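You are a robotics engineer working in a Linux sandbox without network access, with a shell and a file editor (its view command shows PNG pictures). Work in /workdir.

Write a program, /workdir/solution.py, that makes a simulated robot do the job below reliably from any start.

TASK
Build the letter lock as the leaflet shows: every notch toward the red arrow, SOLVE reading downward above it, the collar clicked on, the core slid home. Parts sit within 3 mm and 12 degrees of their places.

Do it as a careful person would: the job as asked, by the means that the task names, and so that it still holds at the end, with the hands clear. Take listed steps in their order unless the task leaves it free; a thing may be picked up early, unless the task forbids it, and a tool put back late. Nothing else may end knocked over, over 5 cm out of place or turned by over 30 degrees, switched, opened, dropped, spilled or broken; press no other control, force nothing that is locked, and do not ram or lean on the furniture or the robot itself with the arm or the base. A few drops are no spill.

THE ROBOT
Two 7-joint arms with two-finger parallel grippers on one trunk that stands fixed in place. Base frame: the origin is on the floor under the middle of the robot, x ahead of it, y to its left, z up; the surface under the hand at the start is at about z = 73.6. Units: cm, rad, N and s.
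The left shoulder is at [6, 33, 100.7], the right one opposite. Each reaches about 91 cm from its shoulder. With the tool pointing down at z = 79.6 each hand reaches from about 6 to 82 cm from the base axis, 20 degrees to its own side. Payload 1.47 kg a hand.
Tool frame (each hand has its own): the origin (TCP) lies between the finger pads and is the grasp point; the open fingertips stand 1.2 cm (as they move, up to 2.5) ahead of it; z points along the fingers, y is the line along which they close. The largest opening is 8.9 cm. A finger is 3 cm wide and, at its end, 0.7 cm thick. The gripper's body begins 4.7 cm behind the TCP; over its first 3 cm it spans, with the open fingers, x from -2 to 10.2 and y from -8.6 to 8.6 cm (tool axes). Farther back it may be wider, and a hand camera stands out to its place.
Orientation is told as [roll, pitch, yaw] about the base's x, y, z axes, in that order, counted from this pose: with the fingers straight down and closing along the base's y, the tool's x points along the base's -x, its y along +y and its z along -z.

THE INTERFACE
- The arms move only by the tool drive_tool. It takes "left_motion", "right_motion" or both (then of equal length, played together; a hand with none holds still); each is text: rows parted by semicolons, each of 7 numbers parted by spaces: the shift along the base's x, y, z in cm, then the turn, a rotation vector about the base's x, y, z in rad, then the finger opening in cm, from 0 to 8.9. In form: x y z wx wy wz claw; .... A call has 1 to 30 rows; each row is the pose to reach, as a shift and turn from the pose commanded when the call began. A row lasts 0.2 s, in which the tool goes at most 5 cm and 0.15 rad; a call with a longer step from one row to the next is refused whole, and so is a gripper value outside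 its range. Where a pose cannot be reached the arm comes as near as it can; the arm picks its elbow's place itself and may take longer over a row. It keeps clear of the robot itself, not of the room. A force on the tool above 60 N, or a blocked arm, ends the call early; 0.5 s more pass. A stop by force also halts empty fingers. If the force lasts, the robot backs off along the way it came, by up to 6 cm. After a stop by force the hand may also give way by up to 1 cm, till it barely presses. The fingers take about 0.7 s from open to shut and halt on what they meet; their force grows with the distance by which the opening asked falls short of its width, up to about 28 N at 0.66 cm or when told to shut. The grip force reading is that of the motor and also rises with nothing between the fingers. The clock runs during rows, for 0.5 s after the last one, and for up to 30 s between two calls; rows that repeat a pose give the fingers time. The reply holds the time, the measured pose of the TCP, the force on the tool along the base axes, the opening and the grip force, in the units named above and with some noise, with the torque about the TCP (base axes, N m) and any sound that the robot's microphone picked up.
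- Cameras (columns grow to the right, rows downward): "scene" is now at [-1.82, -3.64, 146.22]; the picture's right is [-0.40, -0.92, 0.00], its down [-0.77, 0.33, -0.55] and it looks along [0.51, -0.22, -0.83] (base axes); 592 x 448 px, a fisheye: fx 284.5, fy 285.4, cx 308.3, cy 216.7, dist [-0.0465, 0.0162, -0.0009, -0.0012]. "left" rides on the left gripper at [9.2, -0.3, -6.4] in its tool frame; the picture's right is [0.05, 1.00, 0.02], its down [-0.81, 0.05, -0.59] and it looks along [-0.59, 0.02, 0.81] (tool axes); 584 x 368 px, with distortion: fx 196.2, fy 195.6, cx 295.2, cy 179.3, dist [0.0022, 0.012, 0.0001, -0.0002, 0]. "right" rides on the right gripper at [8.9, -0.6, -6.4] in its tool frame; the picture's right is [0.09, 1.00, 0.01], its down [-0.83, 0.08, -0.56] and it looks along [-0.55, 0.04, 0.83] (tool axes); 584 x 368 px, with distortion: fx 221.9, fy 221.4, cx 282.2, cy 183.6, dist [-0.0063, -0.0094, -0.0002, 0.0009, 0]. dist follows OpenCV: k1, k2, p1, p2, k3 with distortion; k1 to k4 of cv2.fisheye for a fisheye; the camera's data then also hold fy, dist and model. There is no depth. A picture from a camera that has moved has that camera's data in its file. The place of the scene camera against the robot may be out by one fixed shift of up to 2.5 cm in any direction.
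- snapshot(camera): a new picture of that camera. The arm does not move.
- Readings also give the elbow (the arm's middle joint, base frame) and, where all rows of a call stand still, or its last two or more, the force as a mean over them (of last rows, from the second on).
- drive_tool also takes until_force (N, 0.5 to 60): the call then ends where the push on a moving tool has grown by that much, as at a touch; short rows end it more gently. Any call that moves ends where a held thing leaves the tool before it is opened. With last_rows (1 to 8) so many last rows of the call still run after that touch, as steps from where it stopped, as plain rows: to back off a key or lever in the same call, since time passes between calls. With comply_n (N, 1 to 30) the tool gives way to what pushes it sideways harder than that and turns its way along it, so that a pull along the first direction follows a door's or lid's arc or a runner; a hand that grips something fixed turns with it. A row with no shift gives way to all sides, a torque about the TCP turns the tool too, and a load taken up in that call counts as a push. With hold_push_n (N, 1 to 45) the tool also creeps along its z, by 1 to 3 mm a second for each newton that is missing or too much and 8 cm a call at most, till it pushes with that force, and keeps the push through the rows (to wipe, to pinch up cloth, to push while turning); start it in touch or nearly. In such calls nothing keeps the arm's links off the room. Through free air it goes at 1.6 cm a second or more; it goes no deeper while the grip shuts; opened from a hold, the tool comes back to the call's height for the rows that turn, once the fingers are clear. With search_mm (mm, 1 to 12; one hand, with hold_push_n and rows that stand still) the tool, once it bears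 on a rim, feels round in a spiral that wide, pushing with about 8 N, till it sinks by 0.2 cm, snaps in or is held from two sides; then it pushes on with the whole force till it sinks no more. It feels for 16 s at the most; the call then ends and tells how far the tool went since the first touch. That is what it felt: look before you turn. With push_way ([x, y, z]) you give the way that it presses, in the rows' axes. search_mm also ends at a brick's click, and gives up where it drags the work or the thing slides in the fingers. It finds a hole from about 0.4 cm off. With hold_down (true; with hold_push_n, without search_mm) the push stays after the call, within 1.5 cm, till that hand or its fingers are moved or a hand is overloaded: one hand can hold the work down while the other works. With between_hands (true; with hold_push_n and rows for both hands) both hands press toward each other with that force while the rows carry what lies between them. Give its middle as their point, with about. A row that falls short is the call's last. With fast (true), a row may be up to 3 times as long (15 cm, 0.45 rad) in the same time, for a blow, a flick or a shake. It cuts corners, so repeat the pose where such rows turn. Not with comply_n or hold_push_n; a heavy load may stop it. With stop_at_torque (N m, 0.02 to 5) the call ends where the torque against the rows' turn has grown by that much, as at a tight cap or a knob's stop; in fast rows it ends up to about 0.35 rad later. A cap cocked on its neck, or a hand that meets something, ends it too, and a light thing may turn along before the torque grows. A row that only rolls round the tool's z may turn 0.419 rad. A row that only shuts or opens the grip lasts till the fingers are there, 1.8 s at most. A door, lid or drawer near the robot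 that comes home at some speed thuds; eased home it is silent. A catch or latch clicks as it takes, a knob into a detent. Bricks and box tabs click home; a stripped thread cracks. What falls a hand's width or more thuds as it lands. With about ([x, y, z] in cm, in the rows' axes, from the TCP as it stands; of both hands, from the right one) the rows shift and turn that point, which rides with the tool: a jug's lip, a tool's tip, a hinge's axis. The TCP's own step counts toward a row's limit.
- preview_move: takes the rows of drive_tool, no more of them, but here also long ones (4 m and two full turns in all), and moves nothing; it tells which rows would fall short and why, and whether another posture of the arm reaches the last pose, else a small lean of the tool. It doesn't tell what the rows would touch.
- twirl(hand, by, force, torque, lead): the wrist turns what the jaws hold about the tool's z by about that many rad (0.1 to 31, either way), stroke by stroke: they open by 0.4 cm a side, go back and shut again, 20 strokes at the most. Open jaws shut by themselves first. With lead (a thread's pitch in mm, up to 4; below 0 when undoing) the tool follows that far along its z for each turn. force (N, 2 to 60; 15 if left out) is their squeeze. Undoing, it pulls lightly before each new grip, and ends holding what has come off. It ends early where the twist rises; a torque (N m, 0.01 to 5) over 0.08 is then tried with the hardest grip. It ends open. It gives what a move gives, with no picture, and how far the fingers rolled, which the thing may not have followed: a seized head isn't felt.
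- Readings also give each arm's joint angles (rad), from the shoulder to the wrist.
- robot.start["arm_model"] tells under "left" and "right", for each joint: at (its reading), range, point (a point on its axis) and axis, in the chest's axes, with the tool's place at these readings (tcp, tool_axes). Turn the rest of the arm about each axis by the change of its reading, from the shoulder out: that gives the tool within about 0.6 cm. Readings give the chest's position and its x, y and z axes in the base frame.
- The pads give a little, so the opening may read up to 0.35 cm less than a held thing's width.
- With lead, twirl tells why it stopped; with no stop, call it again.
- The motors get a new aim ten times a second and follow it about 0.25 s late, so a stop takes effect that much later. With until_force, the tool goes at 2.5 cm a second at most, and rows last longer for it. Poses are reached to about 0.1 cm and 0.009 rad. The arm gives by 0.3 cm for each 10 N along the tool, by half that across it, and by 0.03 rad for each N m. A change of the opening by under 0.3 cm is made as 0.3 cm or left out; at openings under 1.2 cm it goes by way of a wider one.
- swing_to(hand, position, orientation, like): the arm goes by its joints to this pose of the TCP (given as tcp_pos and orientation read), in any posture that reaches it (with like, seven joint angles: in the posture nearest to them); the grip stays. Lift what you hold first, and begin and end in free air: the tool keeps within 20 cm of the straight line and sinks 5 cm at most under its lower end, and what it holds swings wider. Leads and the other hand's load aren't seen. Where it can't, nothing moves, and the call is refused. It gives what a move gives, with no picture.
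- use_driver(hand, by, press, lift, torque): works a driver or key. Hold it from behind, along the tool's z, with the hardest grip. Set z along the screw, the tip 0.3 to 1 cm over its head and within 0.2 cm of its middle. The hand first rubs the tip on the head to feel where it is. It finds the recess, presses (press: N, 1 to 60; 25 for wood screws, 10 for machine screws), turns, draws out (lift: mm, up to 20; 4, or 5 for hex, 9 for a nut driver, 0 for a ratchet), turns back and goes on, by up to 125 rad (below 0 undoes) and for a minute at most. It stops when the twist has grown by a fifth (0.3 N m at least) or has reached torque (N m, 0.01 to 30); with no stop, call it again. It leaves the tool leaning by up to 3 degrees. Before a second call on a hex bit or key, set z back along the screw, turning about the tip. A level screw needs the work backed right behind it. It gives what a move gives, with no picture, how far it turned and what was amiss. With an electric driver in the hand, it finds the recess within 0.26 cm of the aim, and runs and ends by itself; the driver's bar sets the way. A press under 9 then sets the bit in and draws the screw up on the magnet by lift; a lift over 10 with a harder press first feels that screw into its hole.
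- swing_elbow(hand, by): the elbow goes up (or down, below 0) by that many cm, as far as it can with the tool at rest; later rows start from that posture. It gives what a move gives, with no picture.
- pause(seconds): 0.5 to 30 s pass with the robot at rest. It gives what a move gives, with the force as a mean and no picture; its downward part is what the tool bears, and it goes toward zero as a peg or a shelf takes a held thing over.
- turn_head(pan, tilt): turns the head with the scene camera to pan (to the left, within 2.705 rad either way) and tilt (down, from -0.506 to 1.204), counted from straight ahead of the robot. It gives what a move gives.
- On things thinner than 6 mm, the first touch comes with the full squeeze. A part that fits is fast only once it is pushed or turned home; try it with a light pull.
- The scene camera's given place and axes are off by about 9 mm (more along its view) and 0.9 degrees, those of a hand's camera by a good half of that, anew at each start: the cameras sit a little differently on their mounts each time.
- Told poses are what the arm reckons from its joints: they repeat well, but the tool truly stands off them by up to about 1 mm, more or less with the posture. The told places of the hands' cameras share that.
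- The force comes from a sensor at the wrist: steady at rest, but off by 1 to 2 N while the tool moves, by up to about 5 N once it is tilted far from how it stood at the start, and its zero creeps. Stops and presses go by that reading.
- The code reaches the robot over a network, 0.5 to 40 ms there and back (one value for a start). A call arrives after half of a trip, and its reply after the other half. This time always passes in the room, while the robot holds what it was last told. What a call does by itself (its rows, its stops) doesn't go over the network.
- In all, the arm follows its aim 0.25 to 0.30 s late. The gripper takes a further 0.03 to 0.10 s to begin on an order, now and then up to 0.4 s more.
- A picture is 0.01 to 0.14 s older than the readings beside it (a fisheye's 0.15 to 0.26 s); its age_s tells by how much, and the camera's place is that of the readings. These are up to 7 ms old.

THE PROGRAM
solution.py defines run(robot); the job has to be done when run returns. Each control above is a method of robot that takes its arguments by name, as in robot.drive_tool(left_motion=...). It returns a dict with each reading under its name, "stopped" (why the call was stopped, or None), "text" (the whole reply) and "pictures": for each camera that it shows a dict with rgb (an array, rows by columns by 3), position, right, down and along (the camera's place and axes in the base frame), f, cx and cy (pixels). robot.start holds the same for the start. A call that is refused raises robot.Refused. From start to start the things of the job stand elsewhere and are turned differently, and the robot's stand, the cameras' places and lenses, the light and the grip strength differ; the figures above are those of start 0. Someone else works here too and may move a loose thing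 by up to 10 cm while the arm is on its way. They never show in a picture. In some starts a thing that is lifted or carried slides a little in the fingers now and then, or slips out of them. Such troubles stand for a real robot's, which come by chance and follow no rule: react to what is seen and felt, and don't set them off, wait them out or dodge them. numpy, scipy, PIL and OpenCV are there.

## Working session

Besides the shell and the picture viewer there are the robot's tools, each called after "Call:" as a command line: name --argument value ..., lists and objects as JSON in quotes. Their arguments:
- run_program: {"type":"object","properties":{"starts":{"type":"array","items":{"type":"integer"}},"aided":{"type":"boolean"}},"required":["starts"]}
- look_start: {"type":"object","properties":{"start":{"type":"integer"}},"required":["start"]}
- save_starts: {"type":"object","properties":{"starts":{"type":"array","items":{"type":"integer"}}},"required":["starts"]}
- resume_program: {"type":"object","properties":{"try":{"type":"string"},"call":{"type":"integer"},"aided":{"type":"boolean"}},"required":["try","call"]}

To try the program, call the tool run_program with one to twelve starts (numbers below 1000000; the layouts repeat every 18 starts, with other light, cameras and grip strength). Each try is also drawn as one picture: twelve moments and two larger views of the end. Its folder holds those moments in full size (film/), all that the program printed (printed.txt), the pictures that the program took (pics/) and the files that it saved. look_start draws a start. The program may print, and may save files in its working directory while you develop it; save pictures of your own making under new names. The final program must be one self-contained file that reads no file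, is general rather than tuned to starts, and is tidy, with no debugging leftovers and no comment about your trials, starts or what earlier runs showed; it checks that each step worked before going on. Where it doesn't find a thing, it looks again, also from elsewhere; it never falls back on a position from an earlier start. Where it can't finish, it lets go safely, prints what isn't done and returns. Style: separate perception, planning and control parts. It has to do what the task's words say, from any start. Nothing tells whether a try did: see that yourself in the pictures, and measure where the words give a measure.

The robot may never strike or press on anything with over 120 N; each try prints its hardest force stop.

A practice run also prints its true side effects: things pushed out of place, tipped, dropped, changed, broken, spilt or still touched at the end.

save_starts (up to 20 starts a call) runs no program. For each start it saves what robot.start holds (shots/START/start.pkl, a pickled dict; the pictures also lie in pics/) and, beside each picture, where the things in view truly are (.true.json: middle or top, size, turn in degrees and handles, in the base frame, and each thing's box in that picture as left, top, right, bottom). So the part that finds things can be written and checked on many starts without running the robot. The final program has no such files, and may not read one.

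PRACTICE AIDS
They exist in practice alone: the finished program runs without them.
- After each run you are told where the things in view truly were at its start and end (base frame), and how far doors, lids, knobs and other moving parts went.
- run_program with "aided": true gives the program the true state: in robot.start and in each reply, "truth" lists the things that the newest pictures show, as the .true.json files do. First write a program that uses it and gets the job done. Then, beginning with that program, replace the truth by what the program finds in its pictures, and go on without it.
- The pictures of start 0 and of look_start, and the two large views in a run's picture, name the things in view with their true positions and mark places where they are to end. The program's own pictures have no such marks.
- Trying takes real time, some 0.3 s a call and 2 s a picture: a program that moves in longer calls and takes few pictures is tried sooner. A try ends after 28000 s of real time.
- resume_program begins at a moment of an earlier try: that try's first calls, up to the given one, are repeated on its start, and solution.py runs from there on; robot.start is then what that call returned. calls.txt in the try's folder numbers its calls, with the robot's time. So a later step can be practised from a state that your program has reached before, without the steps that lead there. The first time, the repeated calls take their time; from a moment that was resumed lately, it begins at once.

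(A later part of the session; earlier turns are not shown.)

```bash
cd /workdir && cat src/25_plan_view.py src/27_find.py src/28_letters.py src/30_bench.py
```

```text
class PlanView:
    """The pictures laid onto a piece of a plane: x runs down the rows, y along the columns."""

    def __init__(self, pictures, plane, half, per_cm):
        self.plane, self.per_cm, self.half = plane, per_cm, np.ceil(half)
        x, y = (np.arange(-h, h) + 0.5 for h in self.half)
        grid = plane.outward(np.stack(np.meshgrid(x, y, [0.0], indexing="ij"), -1)[:, :, 0])
        self.size, self.layers = (len(x) * per_cm, len(y) * per_cm), []
        for picture in pictures:
            rays = picture.pose.p - grid
            detail = np.maximum(rays @ plane.R[:, 2], 0) / np.linalg.norm(rays, axis=-1) ** 3
            weight = 1000 * detail * picture.shows(grid)
            if weight.any():
                pixels = self.enlarged(np.clip(picture.project(grid), -1e4, 1e4))
                image = cv2.remap(picture.rgb, pixels, None, cv2.INTER_CUBIC, borderMode=cv2.BORDER_REPLICATE)
                self.layers.append((np.maximum(image, 0), self.enlarged(weight)[..., None]))

    def enlarged(self, coarse):
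        return cv2.resize(coarse.astype(np.float32), self.size[::-1])

    def blend(self, feature):
        """The mean of a feature over the pictures, where near and square-on ones count most."""
        total, weights = 0 * feature(np.ones((*self.size, 3), np.float32)), 1e-3
        for image, weight in self.layers:
            total, weights = total + weight * feature(image), weights + weight
        return total / weights

    def scan(self, image, stencil, spins, count=1, scale=1.0):
        """The best places for a stencil, as (score, pose).  stencil(spin) gives points and values."""
        scores = []
        for spin in spins:
            points, values = stencil(spin)
            cells = np.rint((points @ about_z(spin).T)[:, :2] * scale * self.per_cm).astype(int)
            middle = np.abs(cells).max(0)
            kernel = np.zeros((*(2 * middle + 1), image.shape[2]), np.float32)
            np.add.at(kernel, tuple((cells + middle).T), values)
            scores.append(sum(cv2.filter2D(image[..., i], -1, kernel[..., i], borderType=cv2.BORDER_REPLICATE)
                              for i in range(image.shape[2])))
        best, which = np.max(scores, axis=0), np.argmax(scores, axis=0)
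        return [(best[cell], self.plane @ Pose([*(np.add(cell, 0.5) / self.per_cm - self.half), 0],
                                               about_z(spins[which[cell]])))
                for cell in peaks(best, 3 * self.per_cm, count)]


def peaks(scores, apart, count):
    """The cells of the highest local maxima."""
    cells = np.argwhere(scores == cv2.dilate(scores, np.ones((apart, apart), np.uint8)))
    return [tuple(cell) for cell in cells[np.argsort(-scores[tuple(cells.T)])[:count]]]


def greenness(image):
    return np.clip(np.log((image[..., 1:2] + 12) / (image[..., :1] + 12)), -0.4, 0.4)


def blueness(image):
    return np.log((image[..., 2:] + 12) / (image[..., :1] + 12))


def patch_stencil(inner, outer):
    """Weighs a rectangle (x0, x1, y0, y1) against what lies round it within a larger one."""
    x, y = (v.ravel() for v in np.meshgrid(np.arange(*outer[:2], 0.3), np.arange(*outer[2:], 0.3)))
    inside = (x > inner[0]) & (x < inner[1]) & (y > inner[2]) & (y < inner[3])
    return lambda spin: (np.c_[x, y, 0 * x], (inside / inside.sum() - ~inside / (~inside).sum())[:, None])


def nearest(pictures, body, count):
    """The pictures that show the body best."""
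    points = body.outward(body.shape.points[::len(body.shape.points) // 25])
    return sorted(pictures, key=lambda picture: picture.shows(points) @ (
        -1 / ((points - picture.pose.p) ** 2).sum(1)))[:count]


def best_of(bodies, pictures, around=()):
    return max(bodies, key=lambda body: support(body, pictures, around))


def find_board(pictures, level):
    """The green board, roughly, if its top lies near this level."""
    view = PlanView(pictures, Pose([52, 0, level]), (50, 90), 1)
    image, found = view.blend(greenness), []
    for scale in (0.9, 0.95, 1.0):
        x, y = BOARD_HALF * scale - 0.4
        stencil = patch_stencil((-x, x, -y, y), (-x - 4, x + 4, -y - 4, y + 4))
        score, pose = view.scan(image, stencil, np.radians(np.arange(-40, 41, 1.5)))[0]
        found.append((score, Body(BOARD, pose, scale)))
    score, board = max(found, key=lambda entry: entry[0])
    return board if score > 0.15 else None


def find_stand(pictures, board):
    """The stand, roughly: the one large patch on the board that is not green."""
    view = PlanView(pictures, board.pose.raised(1.5), BOARD_HALF * board.scale + 1, 2)
    stencil = patch_stencil((-6, 6, -6, 6), (-8.5, 8.5, -8.5, 8.5))
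    pose = view.scan(-view.blend(greenness), stencil, np.radians(np.arange(0, 90, 4)))[0][1]
    stand = Body(STAND, pose.raised(-1.5), board.scale)
    trials = []
    for quarter in range(4):
        turned = stand.at(stand.pose.spun(quarter * np.pi / 2))
        fits = [(search(turned, [picture], play(1.3, 1.0, 0.01, 0.12)), picture)
                for picture in nearest(pictures, stand, 4)]
        trials.append((sum(support(body, [picture]) for body, picture in fits), fits[0][0]))
    pose = max(trials, key=lambda trial: trial[0])[1].pose
    return stand.at(Pose([*pose.p[:2], board.pose.p[2]], about_z(pose.yaw)))


def calibrate(bodies, pictures, reaches):
    """Fits bodies that stand level on the board together with the places of the hand cameras.

    The bodies share their height and scale.  Each picture may be off a little on its own.
    """
    mounts = pictures[0].mounts
    first_body, first_picture = 14, 14 + 3 * len(bodies)
    freedom = np.r_[np.tile([0.4] * 3 + [0.008] * 3, 2), 1.0, 0.03, np.tile([1.0, 1.0, 0.1], len(bodies)),
                    np.tile([0.03] * 3 + [0.001] * 3, len(pictures))]
    for reach in reaches:
        rates, matches = [], []
        for (i, body), (j, picture) in product(enumerate(bodies), enumerate(pictures)):
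            outline = Outline(body, picture)
            if outline.weights.sum() < 25:
                continue
            if reach < 3:
                matches.append(outline.match(reach))
            else:
                found = search(body, [picture], reach * play(0.15, 0.12, 0.001, 0.05 / body.shape.radius))
                pixels = picture.project(found.outward(outline.model))
                matches.append((((pixels - outline.pixels) * outline.normals).sum(1),
                                outline.weights * np.maximum(picture.edges_across(pixels, outline.normals), 0)))
            rows, of_camera = np.zeros((len(outline.model), len(freedom))), -outline.rates_about(picture.pose)[:, :6]
            for start, block in ((6 * HANDS.index(picture.camera), of_camera), (12, outline.rates[:, [2, 6]]),
                                 (first_body + 3 * i, outline.rates[:, [0, 1, 5]]), (first_picture + 6 * j, of_camera)):
                rows[:, start:start + block.shape[1]] = block
            rates.append(rows * freedom)
        moved = np.zeros(len(freedom))
        moved[:12] = np.concatenate([mounts[hand].twist for hand in HANDS])
        step = freedom * robust_step(np.vstack(rates), *np.hstack(matches), reach, moved / freedom)
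        for hand, twist in zip(HANDS, step[:12].reshape(2, 6)):
            mounts[hand] = mounts[hand].nudged(twist)
        bodies = [changed(body, np.array([x, y, step[12], 0, 0, spin, step[13]]))
                  for body, (x, y, spin) in zip(bodies, step[first_body:first_picture].reshape(-1, 3))]
    return bodies


def edginess(image):
    return edge_maps(image, 1.0, 1.3)[1]


def rim_stencil(shape):
    """Weighs the edges of the shape's top face."""
    top = shape.points[:, 2] > shape.height - 0.01
    shares = np.linalg.norm(shape.tangents[top], axis=1, keepdims=True)
    normals = shape.faces[top, 0]
    return lambda spin: (shape.points[top], doubled((normals @ about_z(spin).T)[:, 1::-1]) * shares / shares.sum())


def resting_planes(board):
    """Where a part can lie: on the board, on the table, or aslant on the board's edge."""
    half, drop = BOARD_HALF * board.scale, BOARD_HEIGHT * board.scale
    planes = [(board.pose, half + 3.5), (board.pose.raised(-drop), half + 16)]
    for quarter, slope in product(range(4), (0.3, 0.39, 0.48, 0.57)):
        out, along = np.roll(half, quarter)
        edge = board.pose.spun(quarter * np.pi / 2) @ Pose([out, 0, 0], turn([0, slope, 0]))
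        planes.append((edge @ Pose([drop / np.sin(slope) - 2.6, 0, 0]), np.array([4.0, along + 4])))
    return planes


def loose_play(body):
    """A part that lies level can only be off within its plane."""
    return play(0.25, 0.3, 0.15, 0.12) if body.pose.tilt > 0.1 else play(0.25, 0.03, 0.003, 0.12)


def orient(body, pictures, around=()):
    """Turns the body to where its notch, or its row of pegs, shows."""
    if body.shape is RING:
        return body
    spins = np.linspace(0, 2 * np.pi, body.shape.sides or 48, endpoint=False)
    return best_of([body.at(body.pose.spun(spin)) for spin in spins], pictures, around)


def greyness(body, pictures, board):
    """How blue against red the part's top is, with the felt beside it to cancel the colour cast."""
    top = body.outward(np.insert(circle(2.3), 2, body.shape.height, axis=1))
    felt = board.outward([(x, y, 0) for x in range(-15, 16, 2) for y in range(-39, 40, 2)])

    def tint(picture, points):
        colours = picture.colours(points[picture.shows(points)]) + 5
        return np.median(np.log(colours[:, 2] / colours[:, 0]))

    return np.mean([tint(picture, top) - tint(picture, felt) for picture in nearest(pictures, body, 3)
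                    if picture.shows(top).any() and picture.shows(felt).any()] or [-np.inf])


def find_parts(shapes, pictures, board, around, centre=None, radius=None):
    """The flat parts of these shapes that the pictures show, within the radius if one is given."""
    hints = []
    for (plane, half), height in product(resting_planes(board), {round(2.6 * s.height) / 2.6 for s in shapes}):
        low, high = -half, half
        if radius:
            middle = plane.inward(centre)[:2]
            low, high = np.maximum(low, middle - radius - 3.5), np.minimum(high, middle + radius + 3.5)
        if np.any(high - low < 7):
            continue
        view = PlanView(pictures, plane @ Pose([*(low + high) / 2, height * board.scale]), (high - low) / 2, 7)
        edges = view.blend(edginess)
        for shape in (shape for shape in shapes if abs(shape.height - height) < 0.2):
            spins = np.arange(0, SIXTH, 0.105) if shape.sides else [0.0]
            hints += [(score, Body(shape, pose @ Pose(-height * board.scale * UP), board.scale))
                      for score, pose in view.scan(edges, rim_stencil(shape), spins, 12, board.scale) if score > 0.17]
    hints.sort(key=lambda hint: -hint[0])
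    found = []
    for score, body in hints:
        if any(score < 0.7 * rival and other.pose.distance_to(body.pose) < 3 for rival, other in hints):
            continue
        views = nearest(pictures, body, 3)
        body = fit(body, views, loose_play(body), around)
        found.append((support(body, views, around), body, views))
    parts = []
    for merit, body, views in sorted(found, key=lambda entry: -entry[0]):
        if merit > SEEN and all(body.pose.distance_to(other.pose) > 3.5 for other in parts):
            parts.append(refine(orient(body, views, around), views, loose_play(body), around))
    return parts


def column_votes(picture, feet, radius, height):
    """How well both sides of an upright column show, for each of these places of its foot."""
    bearing, dip = np.meshgrid(np.arange(-3.4, 3.4, 0.0025), np.arange(0, 1.5, 0.015))
    rays = np.dstack([np.cos(bearing), np.sin(bearing), -np.tan(dip)])
    pixels = picture.project(picture.pose.p + rays)
    normals = unit(np.gradient(pixels, axis=0)[..., ::-1] * [1, -1])
    summed = np.cumsum(picture.edges_across(pixels, normals), axis=0, dtype=np.float32)[..., None]
    x, y, z = np.moveaxis(feet - picture.pose.p, -1, 0)
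    distance = np.hypot(x, y) + 1e-3
    top, foot = (np.clip(np.arctan2(-z - level, distance), 0, 1.45) / 0.015 for level in (height, 0))
    sides = [(np.arctan2(y, x) + side * radius / distance + 3.4) / 0.0025 for side in (1, -1)]
    votes = [sample(summed, np.dstack([side, foot])) - sample(summed, np.dstack([side, top])) for side in sides]
    return np.clip(np.array(votes)[..., 0] / (foot - top + 5), 0, None).prod(0) ** 0.5


def standing_hints(pictures, board):
    """Poses in which the core might stand upright, on the board or beside it."""
    half = BOARD_HALF * board.scale
    x, y = np.meshgrid(*(np.arange(-h - 14, h + 14, 0.125) for h in half))
    beside = (np.abs(x) > half[0]) | (np.abs(y) > half[1])
    feet = board.pose.outward(np.dstack([x, y, -BOARD_HEIGHT * board.scale * beside]))
    votes = sum(column_votes(picture, feet, SHAFT_RADIUS * board.scale, SHAFT * board.scale) for picture in pictures)
    return [Pose(feet[cell]) for cell in peaks(votes, 16, 6)]


def ruddiness(image):
    """How much redder narrow things are than what lies round them."""
    red = cv2.blur(np.maximum(np.log((image[..., 0] + 5) / (image[..., 1] + 5)), 0.2), (3, 3))
    narrow = cv2.morphologyEx(red, cv2.MORPH_TOPHAT, cv2.getStructuringElement(cv2.MORPH_ELLIPSE, (15, 15)))
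    return np.minimum(narrow, 0.25)[..., None]


def toppled_hints(pictures, board, leaflet):
    """Poses in which the core might lie, or lean from the board's edge against the leaflet."""
    planes = [(board.pose.raised(height), BOARD_HALF + 14) for height in (0.0, 1.3, 2.6)]
    edge = Pose(board.outward([BOARD_HALF[0] + 0.6, 0, -0.6]), board.pose.R)
    planes += [(edge @ Pose(R=turn([0, -slope, 0])) @ Pose([6, board.pose.inward(leaflet.p)[1], 0]), (14, 26))
               for slope in (0.4, 0.6, 0.8, 1.0)]
    stencil, found = patch_stencil((-6.3, 6.3, -1, 1), (-9, 9, -3, 3)), []
    for plane, half in planes:
        view = PlanView(pictures, plane, half, 3)
        found += view.scan(view.blend(ruddiness), stencil, np.radians(np.arange(0, 180, 5)), 3)
    lying = Pose([-CORE.height / 2 * board.scale, 0, 0], turn([0, np.pi / 2, 0]))
    return [pose.spun(spin) @ lying for score, pose in sorted(found, key=lambda entry: -entry[0])[:4] for spin in (0, np.pi)]


def find_core(hints, freedom, pictures, stand):
    """The core at whichever of these rough poses the pictures bear out."""
    for pose in hints:
        core = Body(CORE, pose, stand.scale)
        views = nearest(pictures, core, 4)
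        core = fit(core, views, freedom, [stand])
        if core.pose.distance_to(stand.pose) > 5 and support(core, views, [stand]) > SEEN / 2:
            core = fit(orient(core, views[:3], [stand]), views, loose_play(core), [stand])
            if all(support(body, views, [stand]) > SEEN for body in (core, replace(core, shape=CORE_HEAD))):
                return core
    return None


def find_leaflet(pictures, board):
    """The middle of the leaflet's lower edge, behind the board, with x pointing backward."""
    behind = Pose([BOARD_HALF[0] * board.scale + 14, 0, 0.5 - BOARD_HEIGHT])
    view = PlanView(pictures, board.pose @ behind, (13, 45), 2)
    x, y = np.meshgrid([-1.5, -1, -0.5, 0.5, 1, 1.5], np.arange(-20.5, 20.5, 0.25))
    stencil = np.c_[x.ravel(), y.ravel(), 0 * x.ravel()], np.sign(x).reshape(-1, 1)
    return view.scan(view.blend(blueness), lambda spin: stencil, np.radians(np.arange(-24, 25, 1)))[0][1].raised(-0.5)


def find_box(pictures, board):
    """The middle of the rim of the cardboard box beside the board."""
    view = PlanView(pictures, board.pose @ Pose([22, BOARD_HALF[1] * board.scale + 16, 5.5]), (28, 20), 3)
    return max((view.scan(view.blend(edginess), rim_stencil(BOX_RIM), [0.0], 1, scale)[0]
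                for scale in (0.94, 0.97, 1.0, 1.03, 1.06)), key=lambda entry: entry[0])[1]


# The letters as pen strokes (0.1 mm), in their order round a ring: counterclockwise from its x.
GLYPHS = {"A": [[(-17, -46), (-8, 43), (8, 43), (17, -46)], [(-12, -24), (12, -24)]],
          "E": [[(12, 43), (-12, 43), (-12, -43), (12, -43)], [(-12, 2), (10, 2)]],
          "L": [[(-8, 45), (-8, -43), (14, -43)]],
          "O": [[(0, 43), (-14, 35), (-14, -35), (0, -43), (14, -35), (14, 35), (0, 43)]],
          "S": [[(14, 28), (11, 41), (-9, 42), (-14, 20), (14, -12), (13, -40), (-10, -42), (-15, -24)]],
          "V": [[(-16, 46), (-6, -43), (6, -43), (16, 46)]]}


def glyph(letter):
    """The letter's ink on the middle of a ring's face."""
    strokes = [np.int32(line) * np.int32([1, -1]) + 60 for line in GLYPHS[letter]]
    ink = cv2.polylines(np.zeros((121, 121), np.float32), strokes, False, 1, 18)
    return cv2.resize(ink, (40, 40), interpolation=cv2.INTER_AREA)


def letter_scores(ring, picture, around=()):
    """For each face of the ring, how well it looks like each letter; larger views count more."""
    across, up = np.meshgrid(np.linspace(-0.585, 0.585, 40), np.linspace(0.465, -0.465, 32))
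    patch = np.dstack([np.full_like(up, RING.width / 2), across, up + RING.height / 2])
    scores = np.zeros((6, 6))
    for face in range(6):
        points = ring.outward(patch @ about_z(face * SIXTH).T)
        corners = points[::31, ::39].reshape(-1, 3)
        sides = picture.project(corners[1:3]) - picture.project(corners[0])
        area = np.linalg.det(sides)
        if area < 15 or not picture.shows(corners).all() or any(b.hides(corners, picture.pose.p).any() for b in around):
            continue
        blur_down, blur_across = 25 * np.linalg.norm(sides, axis=1) / area
        grey = picture.colours(points).mean(-1)
        ink = 1 - grey / (grey[:, [0, 2, -3, -1]].mean(1, keepdims=True) + 1)
        for i, letter in enumerate(GLYPHS):
            model = cv2.GaussianBlur(glyph(letter), (0, 0), blur_across, sigmaY=blur_down,
                                     borderType=cv2.BORDER_CONSTANT)[4:-4, 2:-2]
            scores[face, i] = area / 50 * cv2.matchTemplate(ink, model, cv2.TM_CCOEFF_NORMED).max()
    return scores


def read_ring(ring, pictures, around=()):
    """The ring with its x turned to the first letter, and how clear that reading is."""
    scores = sum(letter_scores(ring, picture, around) for picture in pictures)
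    totals = np.array([np.trace(np.roll(scores, -face, axis=0)) for face in range(6)])
    return ring.at(ring.pose.spun(totals.argmax() * SIXTH)), np.diff(np.sort(totals))[-1]


@dataclass
class Bench:
    """What is known about the things on the table."""

    board: Body
    stand: Body
    leaflet: Pose
    box: Pose
    loose: list = field(default_factory=list)
    mounted: list = field(default_factory=list)  # placed in the stand's frame

    @property
    def scale(self):
        return self.board.scale

    @property
    def lock(self):
        """The stand and everything on it."""
        return [self.stand, *(part.at(self.stand.pose @ part.pose) for part in self.mounted)]

    def lying(self, *shapes):
        return [part for part in self.loose if part.shape in shapes]

    def hiding(self, part):
        """The things that are tall enough to hide this part."""
        return [self.stand, *(self.lying(CORE) if part is not CORE else [])]


def find_bench(pictures, level):
    """Finds the fixed things and the stand, and calibrates the hand cameras on them."""
    board = find_board(pictures, level)
    if not board:
        raise Trouble("the board is not to be seen")
    stand = find_stand(pictures, board)
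    board, stand = calibrate([board, stand], pictures, (8, 4, 2, 1))
    if min(support(body, pictures) for body in (board, stand)) < SEEN:
        raise Trouble("the stand is not to be seen")
    return Bench(board, stand, find_leaflet(pictures, board), find_box(pictures, board))


def find_any_core(pictures, bench):
    return (find_core(standing_hints(pictures, bench.board), play(0.15), pictures, bench.stand)
            or find_core(toppled_hints(pictures, bench.board, bench.leaflet), play(0.8, 0.5, 0.1), pictures, bench.stand))


def find_loose(pictures, bench):
    """All the parts that lie about.  Of the round ones, the greyest is the collar."""
    cores = [core for core in [find_any_core(pictures, bench)] if core]
    around = [bench.stand, *cores]
    parts = find_parts([SPACER, TUMBLER, RING, COLLAR], pictures, bench.board, around)
    discs = sorted((part for part in parts if not part.shape.sides), key=lambda part: greyness(part, pictures, bench.board))
    return [*cores, *(part for part in parts if part.shape is TUMBLER),
            *(read_ring(part, pictures, around)[0] for part in parts if part.shape is RING),
            *(replace(part, shape=COLLAR if part is discs[-1] else SPACER) for part in discs)]


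# ======================================================================================
# Planning
# ======================================================================================

@dataclass
class Step:
    """One part's place: the height of its underside on the stand, and its turn against the arrow."""

    name: str
    shape: Shape
    level: float
    spin: float = 0.0

    def pose(self, stand, level):
        return stand.pose @ Pose(level * stand.scale * UP, about_z(self.spin))


def leaflet_steps():
    steps = []
    for layer, letter in enumerate(reversed(WORD)):
        level = FLANGE_TOP + layer * LAYER
        steps += [Step(f"spacer {layer + 1}", SPACER, level),
                  Step(f"tumbler {layer + 1}", TUMBLER, level + SPACER.height),
                  Step(f"ring {letter}", RING, level + SPACER.height, -SIXTH * list(GLYPHS).index(letter))]
    return [*steps, Step("collar", COLLAR, FLANGE_TOP + len(WORD) * LAYER), Step("core", CORE, POST_TOP - SHAFT)]
```

```bash
cd /workdir && cat src/40_kin.py src/45_room.py src/50_planner.py
```

```text
class Kinematics:
    """One arm's chain of joints."""

    def __init__(self, start, hand):
        model = start["arm_model"][hand]
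        chest = Pose(start["chest position"], np.array(start["chest axes"], float).T)
        self.zero = np.array(model["at"])
        self.low, self.high = np.array(model["range"]).T
        self.points = chest.outward(model["point"])
        self.axes = unit(np.array(model["axis"]) @ chest.R.T)
        self.tool = chest @ Pose(model["tcp"], np.array(model["tool_axes"]).T)

    def forward(self, joints):
        """The tool's pose, and a point on each joint's axis with that axis."""
        turns = turn(self.axes * (joints - self.zero)[:, None])
        R, p = np.eye(3), np.zeros(3)
        points, axes = np.empty((7, 3)), np.empty((7, 3))
        for i, point in enumerate(self.points):
            points[i], axes[i] = R @ point + p, R @ self.axes[i]
            R = R @ turns[i]
            p = points[i] - R @ point
        return Pose(p, R) @ self.tool, points, axes

    def solve(self, goal, joints, free=(1, 1, 1, 1, 1, 1, 1)):
        """The joint angles near the given ones that bring the tool to the goal, or None."""
        joints = np.array(joints, float)
        for _ in range(25):
            tool, points, axes = self.forward(joints)
            miss = np.r_[(goal.p - tool.p) / 30, cv2.Rodrigues(goal.R @ tool.R.T)[0].ravel()]
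            if np.abs(miss).max() < 2e-3:
                return joints
            rates = np.vstack([np.cross(axes, tool.p - points).T / 30, axes.T]) * free
            step = rates.T @ np.linalg.solve(rates @ rates.T + 1e-3 * np.eye(6), miss)
            joints += step * min(1.0, 0.5 / np.abs(step).max())
        return None

    def within_limits(self, joints, spare):
        return joints is not None and np.all((joints > self.low + spare) & (joints < self.high - spare))

    def wrist_turn(self, tool):
        """How far the tool is turned from the middle of its range (camera facing the shoulder)."""
        x, y, _ = self.points[0] - tool.outward([0, 0, -24.7])
        return wrap(tool_angles(tool.R)[0] - np.arctan2(y, x))

    def posture(self, tool, spare=0.15):
        """The joint angles for this tool pose with the elbow straight up, or None."""
        x, y, _ = tool.outward([0, 0, -24.7]) - self.points[0]
        sense = np.sign(self.axes[0, 2])
        guess = [sense * np.arctan2(y, x), 0, 0, 1.9, 0, 1.1, -sense * self.wrist_turn(tool)]
        joints = self.solve(tool, guess, free=(1, 1, 0.3, 1, 1, 1, 1))
        return joints if self.within_limits(joints, spare) else None

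    def track(self, path, joints, spare=0.03):
        """The joint angles along the path, or None if the arm cannot follow it."""
        postures = []
        for tool in path:
            joints = self.solve(tool, joints)
            if not self.within_limits(joints, spare):
                return None
            postures.append(joints)
        return postures

    def forearm_balls(self, joints):
        points = self.forward(joints)[1]
        return np.c_[np.linspace(points[3], points[5], 8), np.full(8, 6.0)]


@dataclass
class Block:
    """An obstacle: a box whose upright edges may be rounded off."""

    pose: Pose
    half: tuple
    rounding: float = 0.0

    def distance(self, points):
        beyond = np.abs(self.pose.inward(points)) - self.half
        aside = (np.linalg.norm(np.maximum(beyond[:, :2], 0), axis=1)
                 + np.minimum(beyond[:, :2].max(1), 0) - self.rounding)
        above = beyond[:, 2]
        return np.hypot(np.maximum(aside, 0), np.maximum(above, 0)) + np.minimum(np.maximum(aside, above), 0)


def column(pose, radius, height):
    return Block(pose @ Pose(height / 2 * UP), (0, 0, height / 2), radius)


def clearance(balls, blocks):
    return min(((block.distance(balls[:, :3]) - balls[:, 3]).min() for block in blocks), default=np.inf)


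def hand_balls(tool, gap, load=None):
    """The hand with its camera, wrist and load (placed in the tool's frame), as x, y, z, radius."""
    tip, half = finger_reach(gap), gap / 2
    balls = [(9.7, 0, -7.4, 2.2), (6, 0, -10, 1.2), (0, 0, -6.9, 2.2), (0, 0, -13.5, 4.2),
             (0, 0, -19, 4.8), (0, 0, -24.7, 5.0)]
    for side in (1, -1):
        balls += [(x, side * (half + 0.35), tip - back, 0.36)
                  for x in (-1.25, -0.6, 0, 0.6, 1.25) for back in (0.3, 1.2, 2.4)]
        balls += [(0, side * (half + 1.0), tip - 4.8, 1.5), (0, side * (half + 2.3), -5.0, 1.6),
                  (0, side * (half + 2.7), -7.5, 1.6), (0, side * 3, -6.9, 2.2), (0, side * 2, -10, 3.2),
                  (side * 1.7, 0, -5.0, 0.35)]
    if load:
        radius = load.shape.radius
        balls += [(*load.outward((radius - 0.5) * heading(i * SIXTH) + z * UP), 0.5)
                  for i in range(6) for z in np.arange(0.5, load.shape.height, 2.0)]
    balls = np.array(balls)
    return np.c_[tool.outward(balls[:, :3]), balls[:, 3]]


def stroke(start, goal, step=3.0):
    """Tool poses along the straight way to the goal, close enough together for one row each."""
    first = tool_angles(start.R)
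    change = wrap(tool_angles(goal.R) - first)
    count = int(max(start.distance_to(goal) / step, np.abs(change).sum() / 0.14)) + 1
    return [Pose(start.p + share * (goal.p - start.p), tool_axes(*(first + share * change)))
            for share in np.arange(1, count + 1) / count]


ABOVE_POST = POST_TOP + 3.5
HOVER, TIP_GAP, SPREAD = 4.5, 0.15, 1.3


def bench_blocks(bench, without=None):
    """Everything on the table but the post, each with some room to spare."""
    board, scale = bench.board, bench.scale
    blocks = [Block(board.pose.raised(-BOARD_HEIGHT * scale - 10), (200, 200, 10)),
              Block(board.pose.raised(-5), (*BOARD_HALF * scale, 5)),
              Block(board.pose @ Pose([0, -BOARD_HALF[1] * scale - 39, 0]), (200, 20, 200)),
              Block(bench.leaflet @ Pose(R=turn([0, 0.49, 0])) @ Pose([6, 0, 15]), (6.2, 21.7, 16)),
              Block(bench.box, (15.5, 10, 2)), Block(bench.box, (11, 8, 6)),
              Block(bench.stand.pose, (6.0 * scale, 6.5 * scale, 2.0 * scale)),
              column(board.pose @ Pose(CUP_PLACE * scale), 2.0, 3.2)]
    for part in bench.loose:
        if part is not without:
            spare = 0.8 if part.shape is CORE else 0.1
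            blocks.append(column(part.pose, part.shape.radius * scale + spare, part.height + spare))
    return blocks


def post_blocks(bench):
    top = max([FLANGE_TOP, *(part.top[2] for part in bench.mounted)])
    return [column(bench.stand.pose, POST_RADIUS * bench.scale, POST_TOP * bench.scale),
            column(bench.stand.pose, RING.radius * bench.scale, top)]


def grip_styles(shape):
    """Leans of the tool against the part, each with how far the lowest fingertip corner is off its middle."""
    if shape is CORE:
        return [(0.0, 1.5), *((lean, 0.9) for lean in (0.25, -0.25, 0.5, -0.5, 0.8, -0.8))]
    if shape.sides:
        return [(0.0, 1.5), (0.25, 1.3), (-0.25, 1.3), (-0.45, 0.9), (0.54, 1.3)]
    return [(0.0, 1.5), *((lean, 0.5) for lean in (0.2, -0.2, 0.4, -0.4))]


def grip(part, yaw, lean, offset):
    """The tool's pose in the part's frame."""
    axes, side = tool_axes(yaw, lean), 1 if lean >= 0 else -1
    lowest = SHAFT * part.scale - 0.1 if part.shape is CORE else TIP_GAP
    return Pose(lowest * UP - side * offset * heading(yaw) - axes @ [side * 1.5, 0, finger_reach(part.width)], axes)


def release_level(part, held_by, level):
    """How far down the post, toward this level, the hand can take the part without meeting the post."""
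    balls = hand_balls(held_by, WIDE_OPEN)
    while part.shape is not CORE and clearance(
            balls, [column(Pose(), POST_RADIUS * part.scale, (POST_TOP - level) * part.scale)]) < 0.25:
        level += 0.1
    return level


def hover_pose(part, held_by):
    tool = part.pose @ held_by
    return tool.shifted(HOVER * (-tool.R[:, 2] if part.shape is CORE else part.pose.R[:, 2]))


@dataclass
class Pick:
    """Which hand takes which part how, and where it lays it down if it cannot mount it that way."""

    part: Body
    hand: str
    held_by: Pose
    stopover: Pose = None


class Planner:
    """Finds grips and routes that are in reach and clear of everything."""

    def __init__(self, arms, bench):
        self.arms, self.bench = arms, bench

    def blocks(self, hand, without=None):
        other = self.arms[HANDS[hand == HANDS[0]]]
        balls = [*other.chain.forearm_balls(other.joints)[::2], *((*other.pose.outward([0, 0, z]), 10) for z in (-6, -20))]
        return [*bench_blocks(self.bench, without), *(Block(Pose(ball[:3]), (0, 0, ball[3]), ball[3]) for ball in balls)]

    def trunk(self):
        return [Block(Pose(arm.chain.points[1]).raised(-12), (0, 0, 19), 8) for arm in self.arms.values()]

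    def room(self, hand, postures, gap, blocks, load=None):
        """The least clearance of hand and forearm in each of these postures."""
        chain = self.arms[hand].chain
        return np.array([min(clearance(hand_balls(tool, gap, load), blocks + self.trunk()),
                             clearance(chain.forearm_balls(joints), blocks)) for tool, joints in postures])

    def can_work(self, hand, first, last, gap, blocks):
        """Whether the hand can come to the first pose from above and go straight on to the last."""
        chain, path = self.arms[hand].chain, [first, *stroke(first, last)]
        if any(clearance(hand_balls(tool, gap), blocks) < 0 for tool in path[::-1]) or chain.posture(last) is None:
            return False
        for gate in self.gates(hand, first, gap):
            joints, whole = chain.posture(gate), stroke(gate, first) + path
            postures = joints is not None and chain.track(whole, joints, 0.1)
            if postures and self.room(hand, zip(whole, postures), gap, blocks).min() >= 0:
                return True
        return False

    def strain(self, hand, tool):
        """How awkward a pose is for the arm: stretched, cramped, or with the wrist wound up."""
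        chain = self.arms[hand].chain
        reach = np.linalg.norm(tool.outward([0, 0, -24.7]) - chain.points[1])
        return (max(reach - 52, 34 - reach, 0) / 12) ** 2 + (chain.wrist_turn(tool) / 2.7) ** 6 + 2 * (1 + tool.R[2, 2])

    def holds(self, part):
        for hand, yaw, (lean, offset) in product(HANDS, np.linspace(0, 2 * np.pi, part.shape.sides or 24, endpoint=False),
                                                 grip_styles(part.shape)):
            yield Pick(part, hand, grip(part, yaw, lean, offset)), lean

    def can_pick(self, pick, spare):
        """spare is the room that the camera and the gripper's body should have."""
        blocks, gap = self.blocks(pick.hand, pick.part) + post_blocks(self.bench), pick.part.width + SPREAD
        tool = pick.part.pose @ pick.held_by
        balls = hand_balls(tool, gap)
        return (clearance(balls[balls[:, 3] > 1], blocks) >= spare
                and self.can_work(pick.hand, hover_pose(pick.part, pick.held_by), tool, gap, blocks))

    def can_mount(self, pick, step):
        level = release_level(pick.part, pick.held_by, step.level)
        first, last = (step.pose(self.bench.stand, z) @ pick.held_by for z in (ABOVE_POST, level))
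        return ((step.shape is not RING or level == step.level)
                and self.can_work(pick.hand, first, last, pick.part.width + SPREAD, self.blocks(pick.hand, pick.part)))

    def direct_pick(self, parts, step):
        """The easiest way to take one of the parts and mount it in one go, or None."""
        options, slides = [], {}
        for pick, lean in (hold for part in parts for hold in self.holds(part)):
            if lean not in slides:
                slides[lean] = release_level(pick.part, pick.held_by, step.level) - step.level
            tools = [pose @ pick.held_by for pose in (pick.part.pose, step.pose(self.bench.stand, POST_TOP))]
            options.append((sum(self.strain(pick.hand, tool) for tool in tools) + 2 * abs(lean) + 0.6 * slides[lean], pick))
        options = [pick for cost, pick in sorted(options, key=lambda option: option[0]) if cost < 15]
        return next((pick for spare in (1.0, 0.0) for pick in options
                     if self.can_pick(pick, spare) and self.can_mount(pick, step)), None)

    def gates(self, hand, tool, gap, load=None):
        """Poses above this one that are high enough to swing to and from."""
        balls = hand_balls(tool, gap, load)
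        rise = max(self.bench.stand.top[2] + 3.2 - (balls[:, 2] - balls[:, 3]).min(), 0)
        inward = unit((self.arms[hand].chain.points[0] - tool.p) * [1, 1, 0])
        return [tool.shifted(pull * inward + (rise + more) * UP)
                for pull, more in ((0, 0), (0, 4), (5, 0), (-5, 2), (6, 5), (11, 2), (14, 8))]

    def route(self, hand, goal, load=None):
        """Legs to the goal, each a pose with the posture to swing to, or with None to go straight."""
        arm, blocks = self.arms[hand], self.blocks(hand) + post_blocks(self.bench)
        chain = arm.chain

        def roomy(postures, wanted):
            room = self.room(hand, postures, arm.gap, blocks, load)
            return room.min() >= min(wanted, room[0] - 0.1, room[-1] - 0.1)

        def straight(start, joints, end):
            path = [start, *stroke(start, end, 2.0)]
            postures = joints is not None and chain.track(path, joints)
            return postures[-1] if postures and roomy(zip(path, postures), 1.0) else None

        def can_swing(first, last):
            postures = np.linspace(first, last, int(np.abs(last - first).sum() / 0.08) + 2)
            path = [chain.forward(joints)[0] for joints in postures]
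            places = np.array([tool.p for tool in path])
            astray = np.linalg.norm(places[:, None] - np.linspace(places[0], places[-1], 20), axis=-1).min(1).max()
            return astray < 18 and places[:, 2].min() > places[[0, -1], 2].min() - 4 and roomy(zip(path, postures), 2.5)

        if arm.aim.distance_to(goal) < 6 and arm.aim.angle_to(goal) < 0.4 and straight(arm.aim, arm.joints, goal) is not None:
            return [(goal, None)]
        exits = [(gate, straight(arm.aim, arm.joints, gate)) for gate in self.gates(hand, arm.aim, arm.gap, load)]
        entries = [(gate, chain.posture(gate)) for gate in self.gates(hand, goal, arm.gap, load)]
        exits = [leg for leg in exits if leg[1] is not None]
        entries = [leg for leg in entries if straight(*leg, goal) is not None]
        rest = rest_pose(hand, self.bench.board).raised(load.height if load else 0)
        for between, (i, j) in product(([], [(rest, chain.posture(rest))]), sorted(np.ndindex(len(exits), len(entries)), key=sum)):
            legs = [exits[i], *between, entries[j]]
            if all(can_swing(first[1], last[1]) for first, last in zip(legs, legs[1:])):
                return [(exits[i][0], None), *legs[1:], (goal, None)]
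        raise Trouble(f"there is no free way for the {hand} hand")


def rest_pose(hand, board=None):
    """Where a hand waits: high over its own end of the board."""
    side = SIDE[hand]
    return Pose([31, side * max(35, 40 + side * board.pose.p[1] if board else 0), 106], tool_axes(-side * 1.2))


def survey_legs(chain, hand, board, twist):
    """Poses, with their postures, from which a hand sees its half of the board."""
    legs = []
    for along, way, lean in ((42, -1, -0.35), (24, -1, -0.35), (20, -1, 0.35), (8, -1, -0.2), (2, 1, -0.35), (28, 1, -0.3)):
        axes = tool_axes(board.pose.yaw + SIDE[hand] * way * (np.pi / 2 + twist), lean)
        for back in range(0, 17, 4):
            x, y, _ = board.pose.outward([-back, SIDE[hand] * (along + 15 * twist), 0]) - axes @ CAMERA_PLACE
            tool = Pose([x, y, board.pose.p[2] + 21.6], axes)
            joints = chain.posture(tool)
            if joints is not None and joints[3] > 0.7:
                legs.append((tool, joints))
                break
    return legs
```

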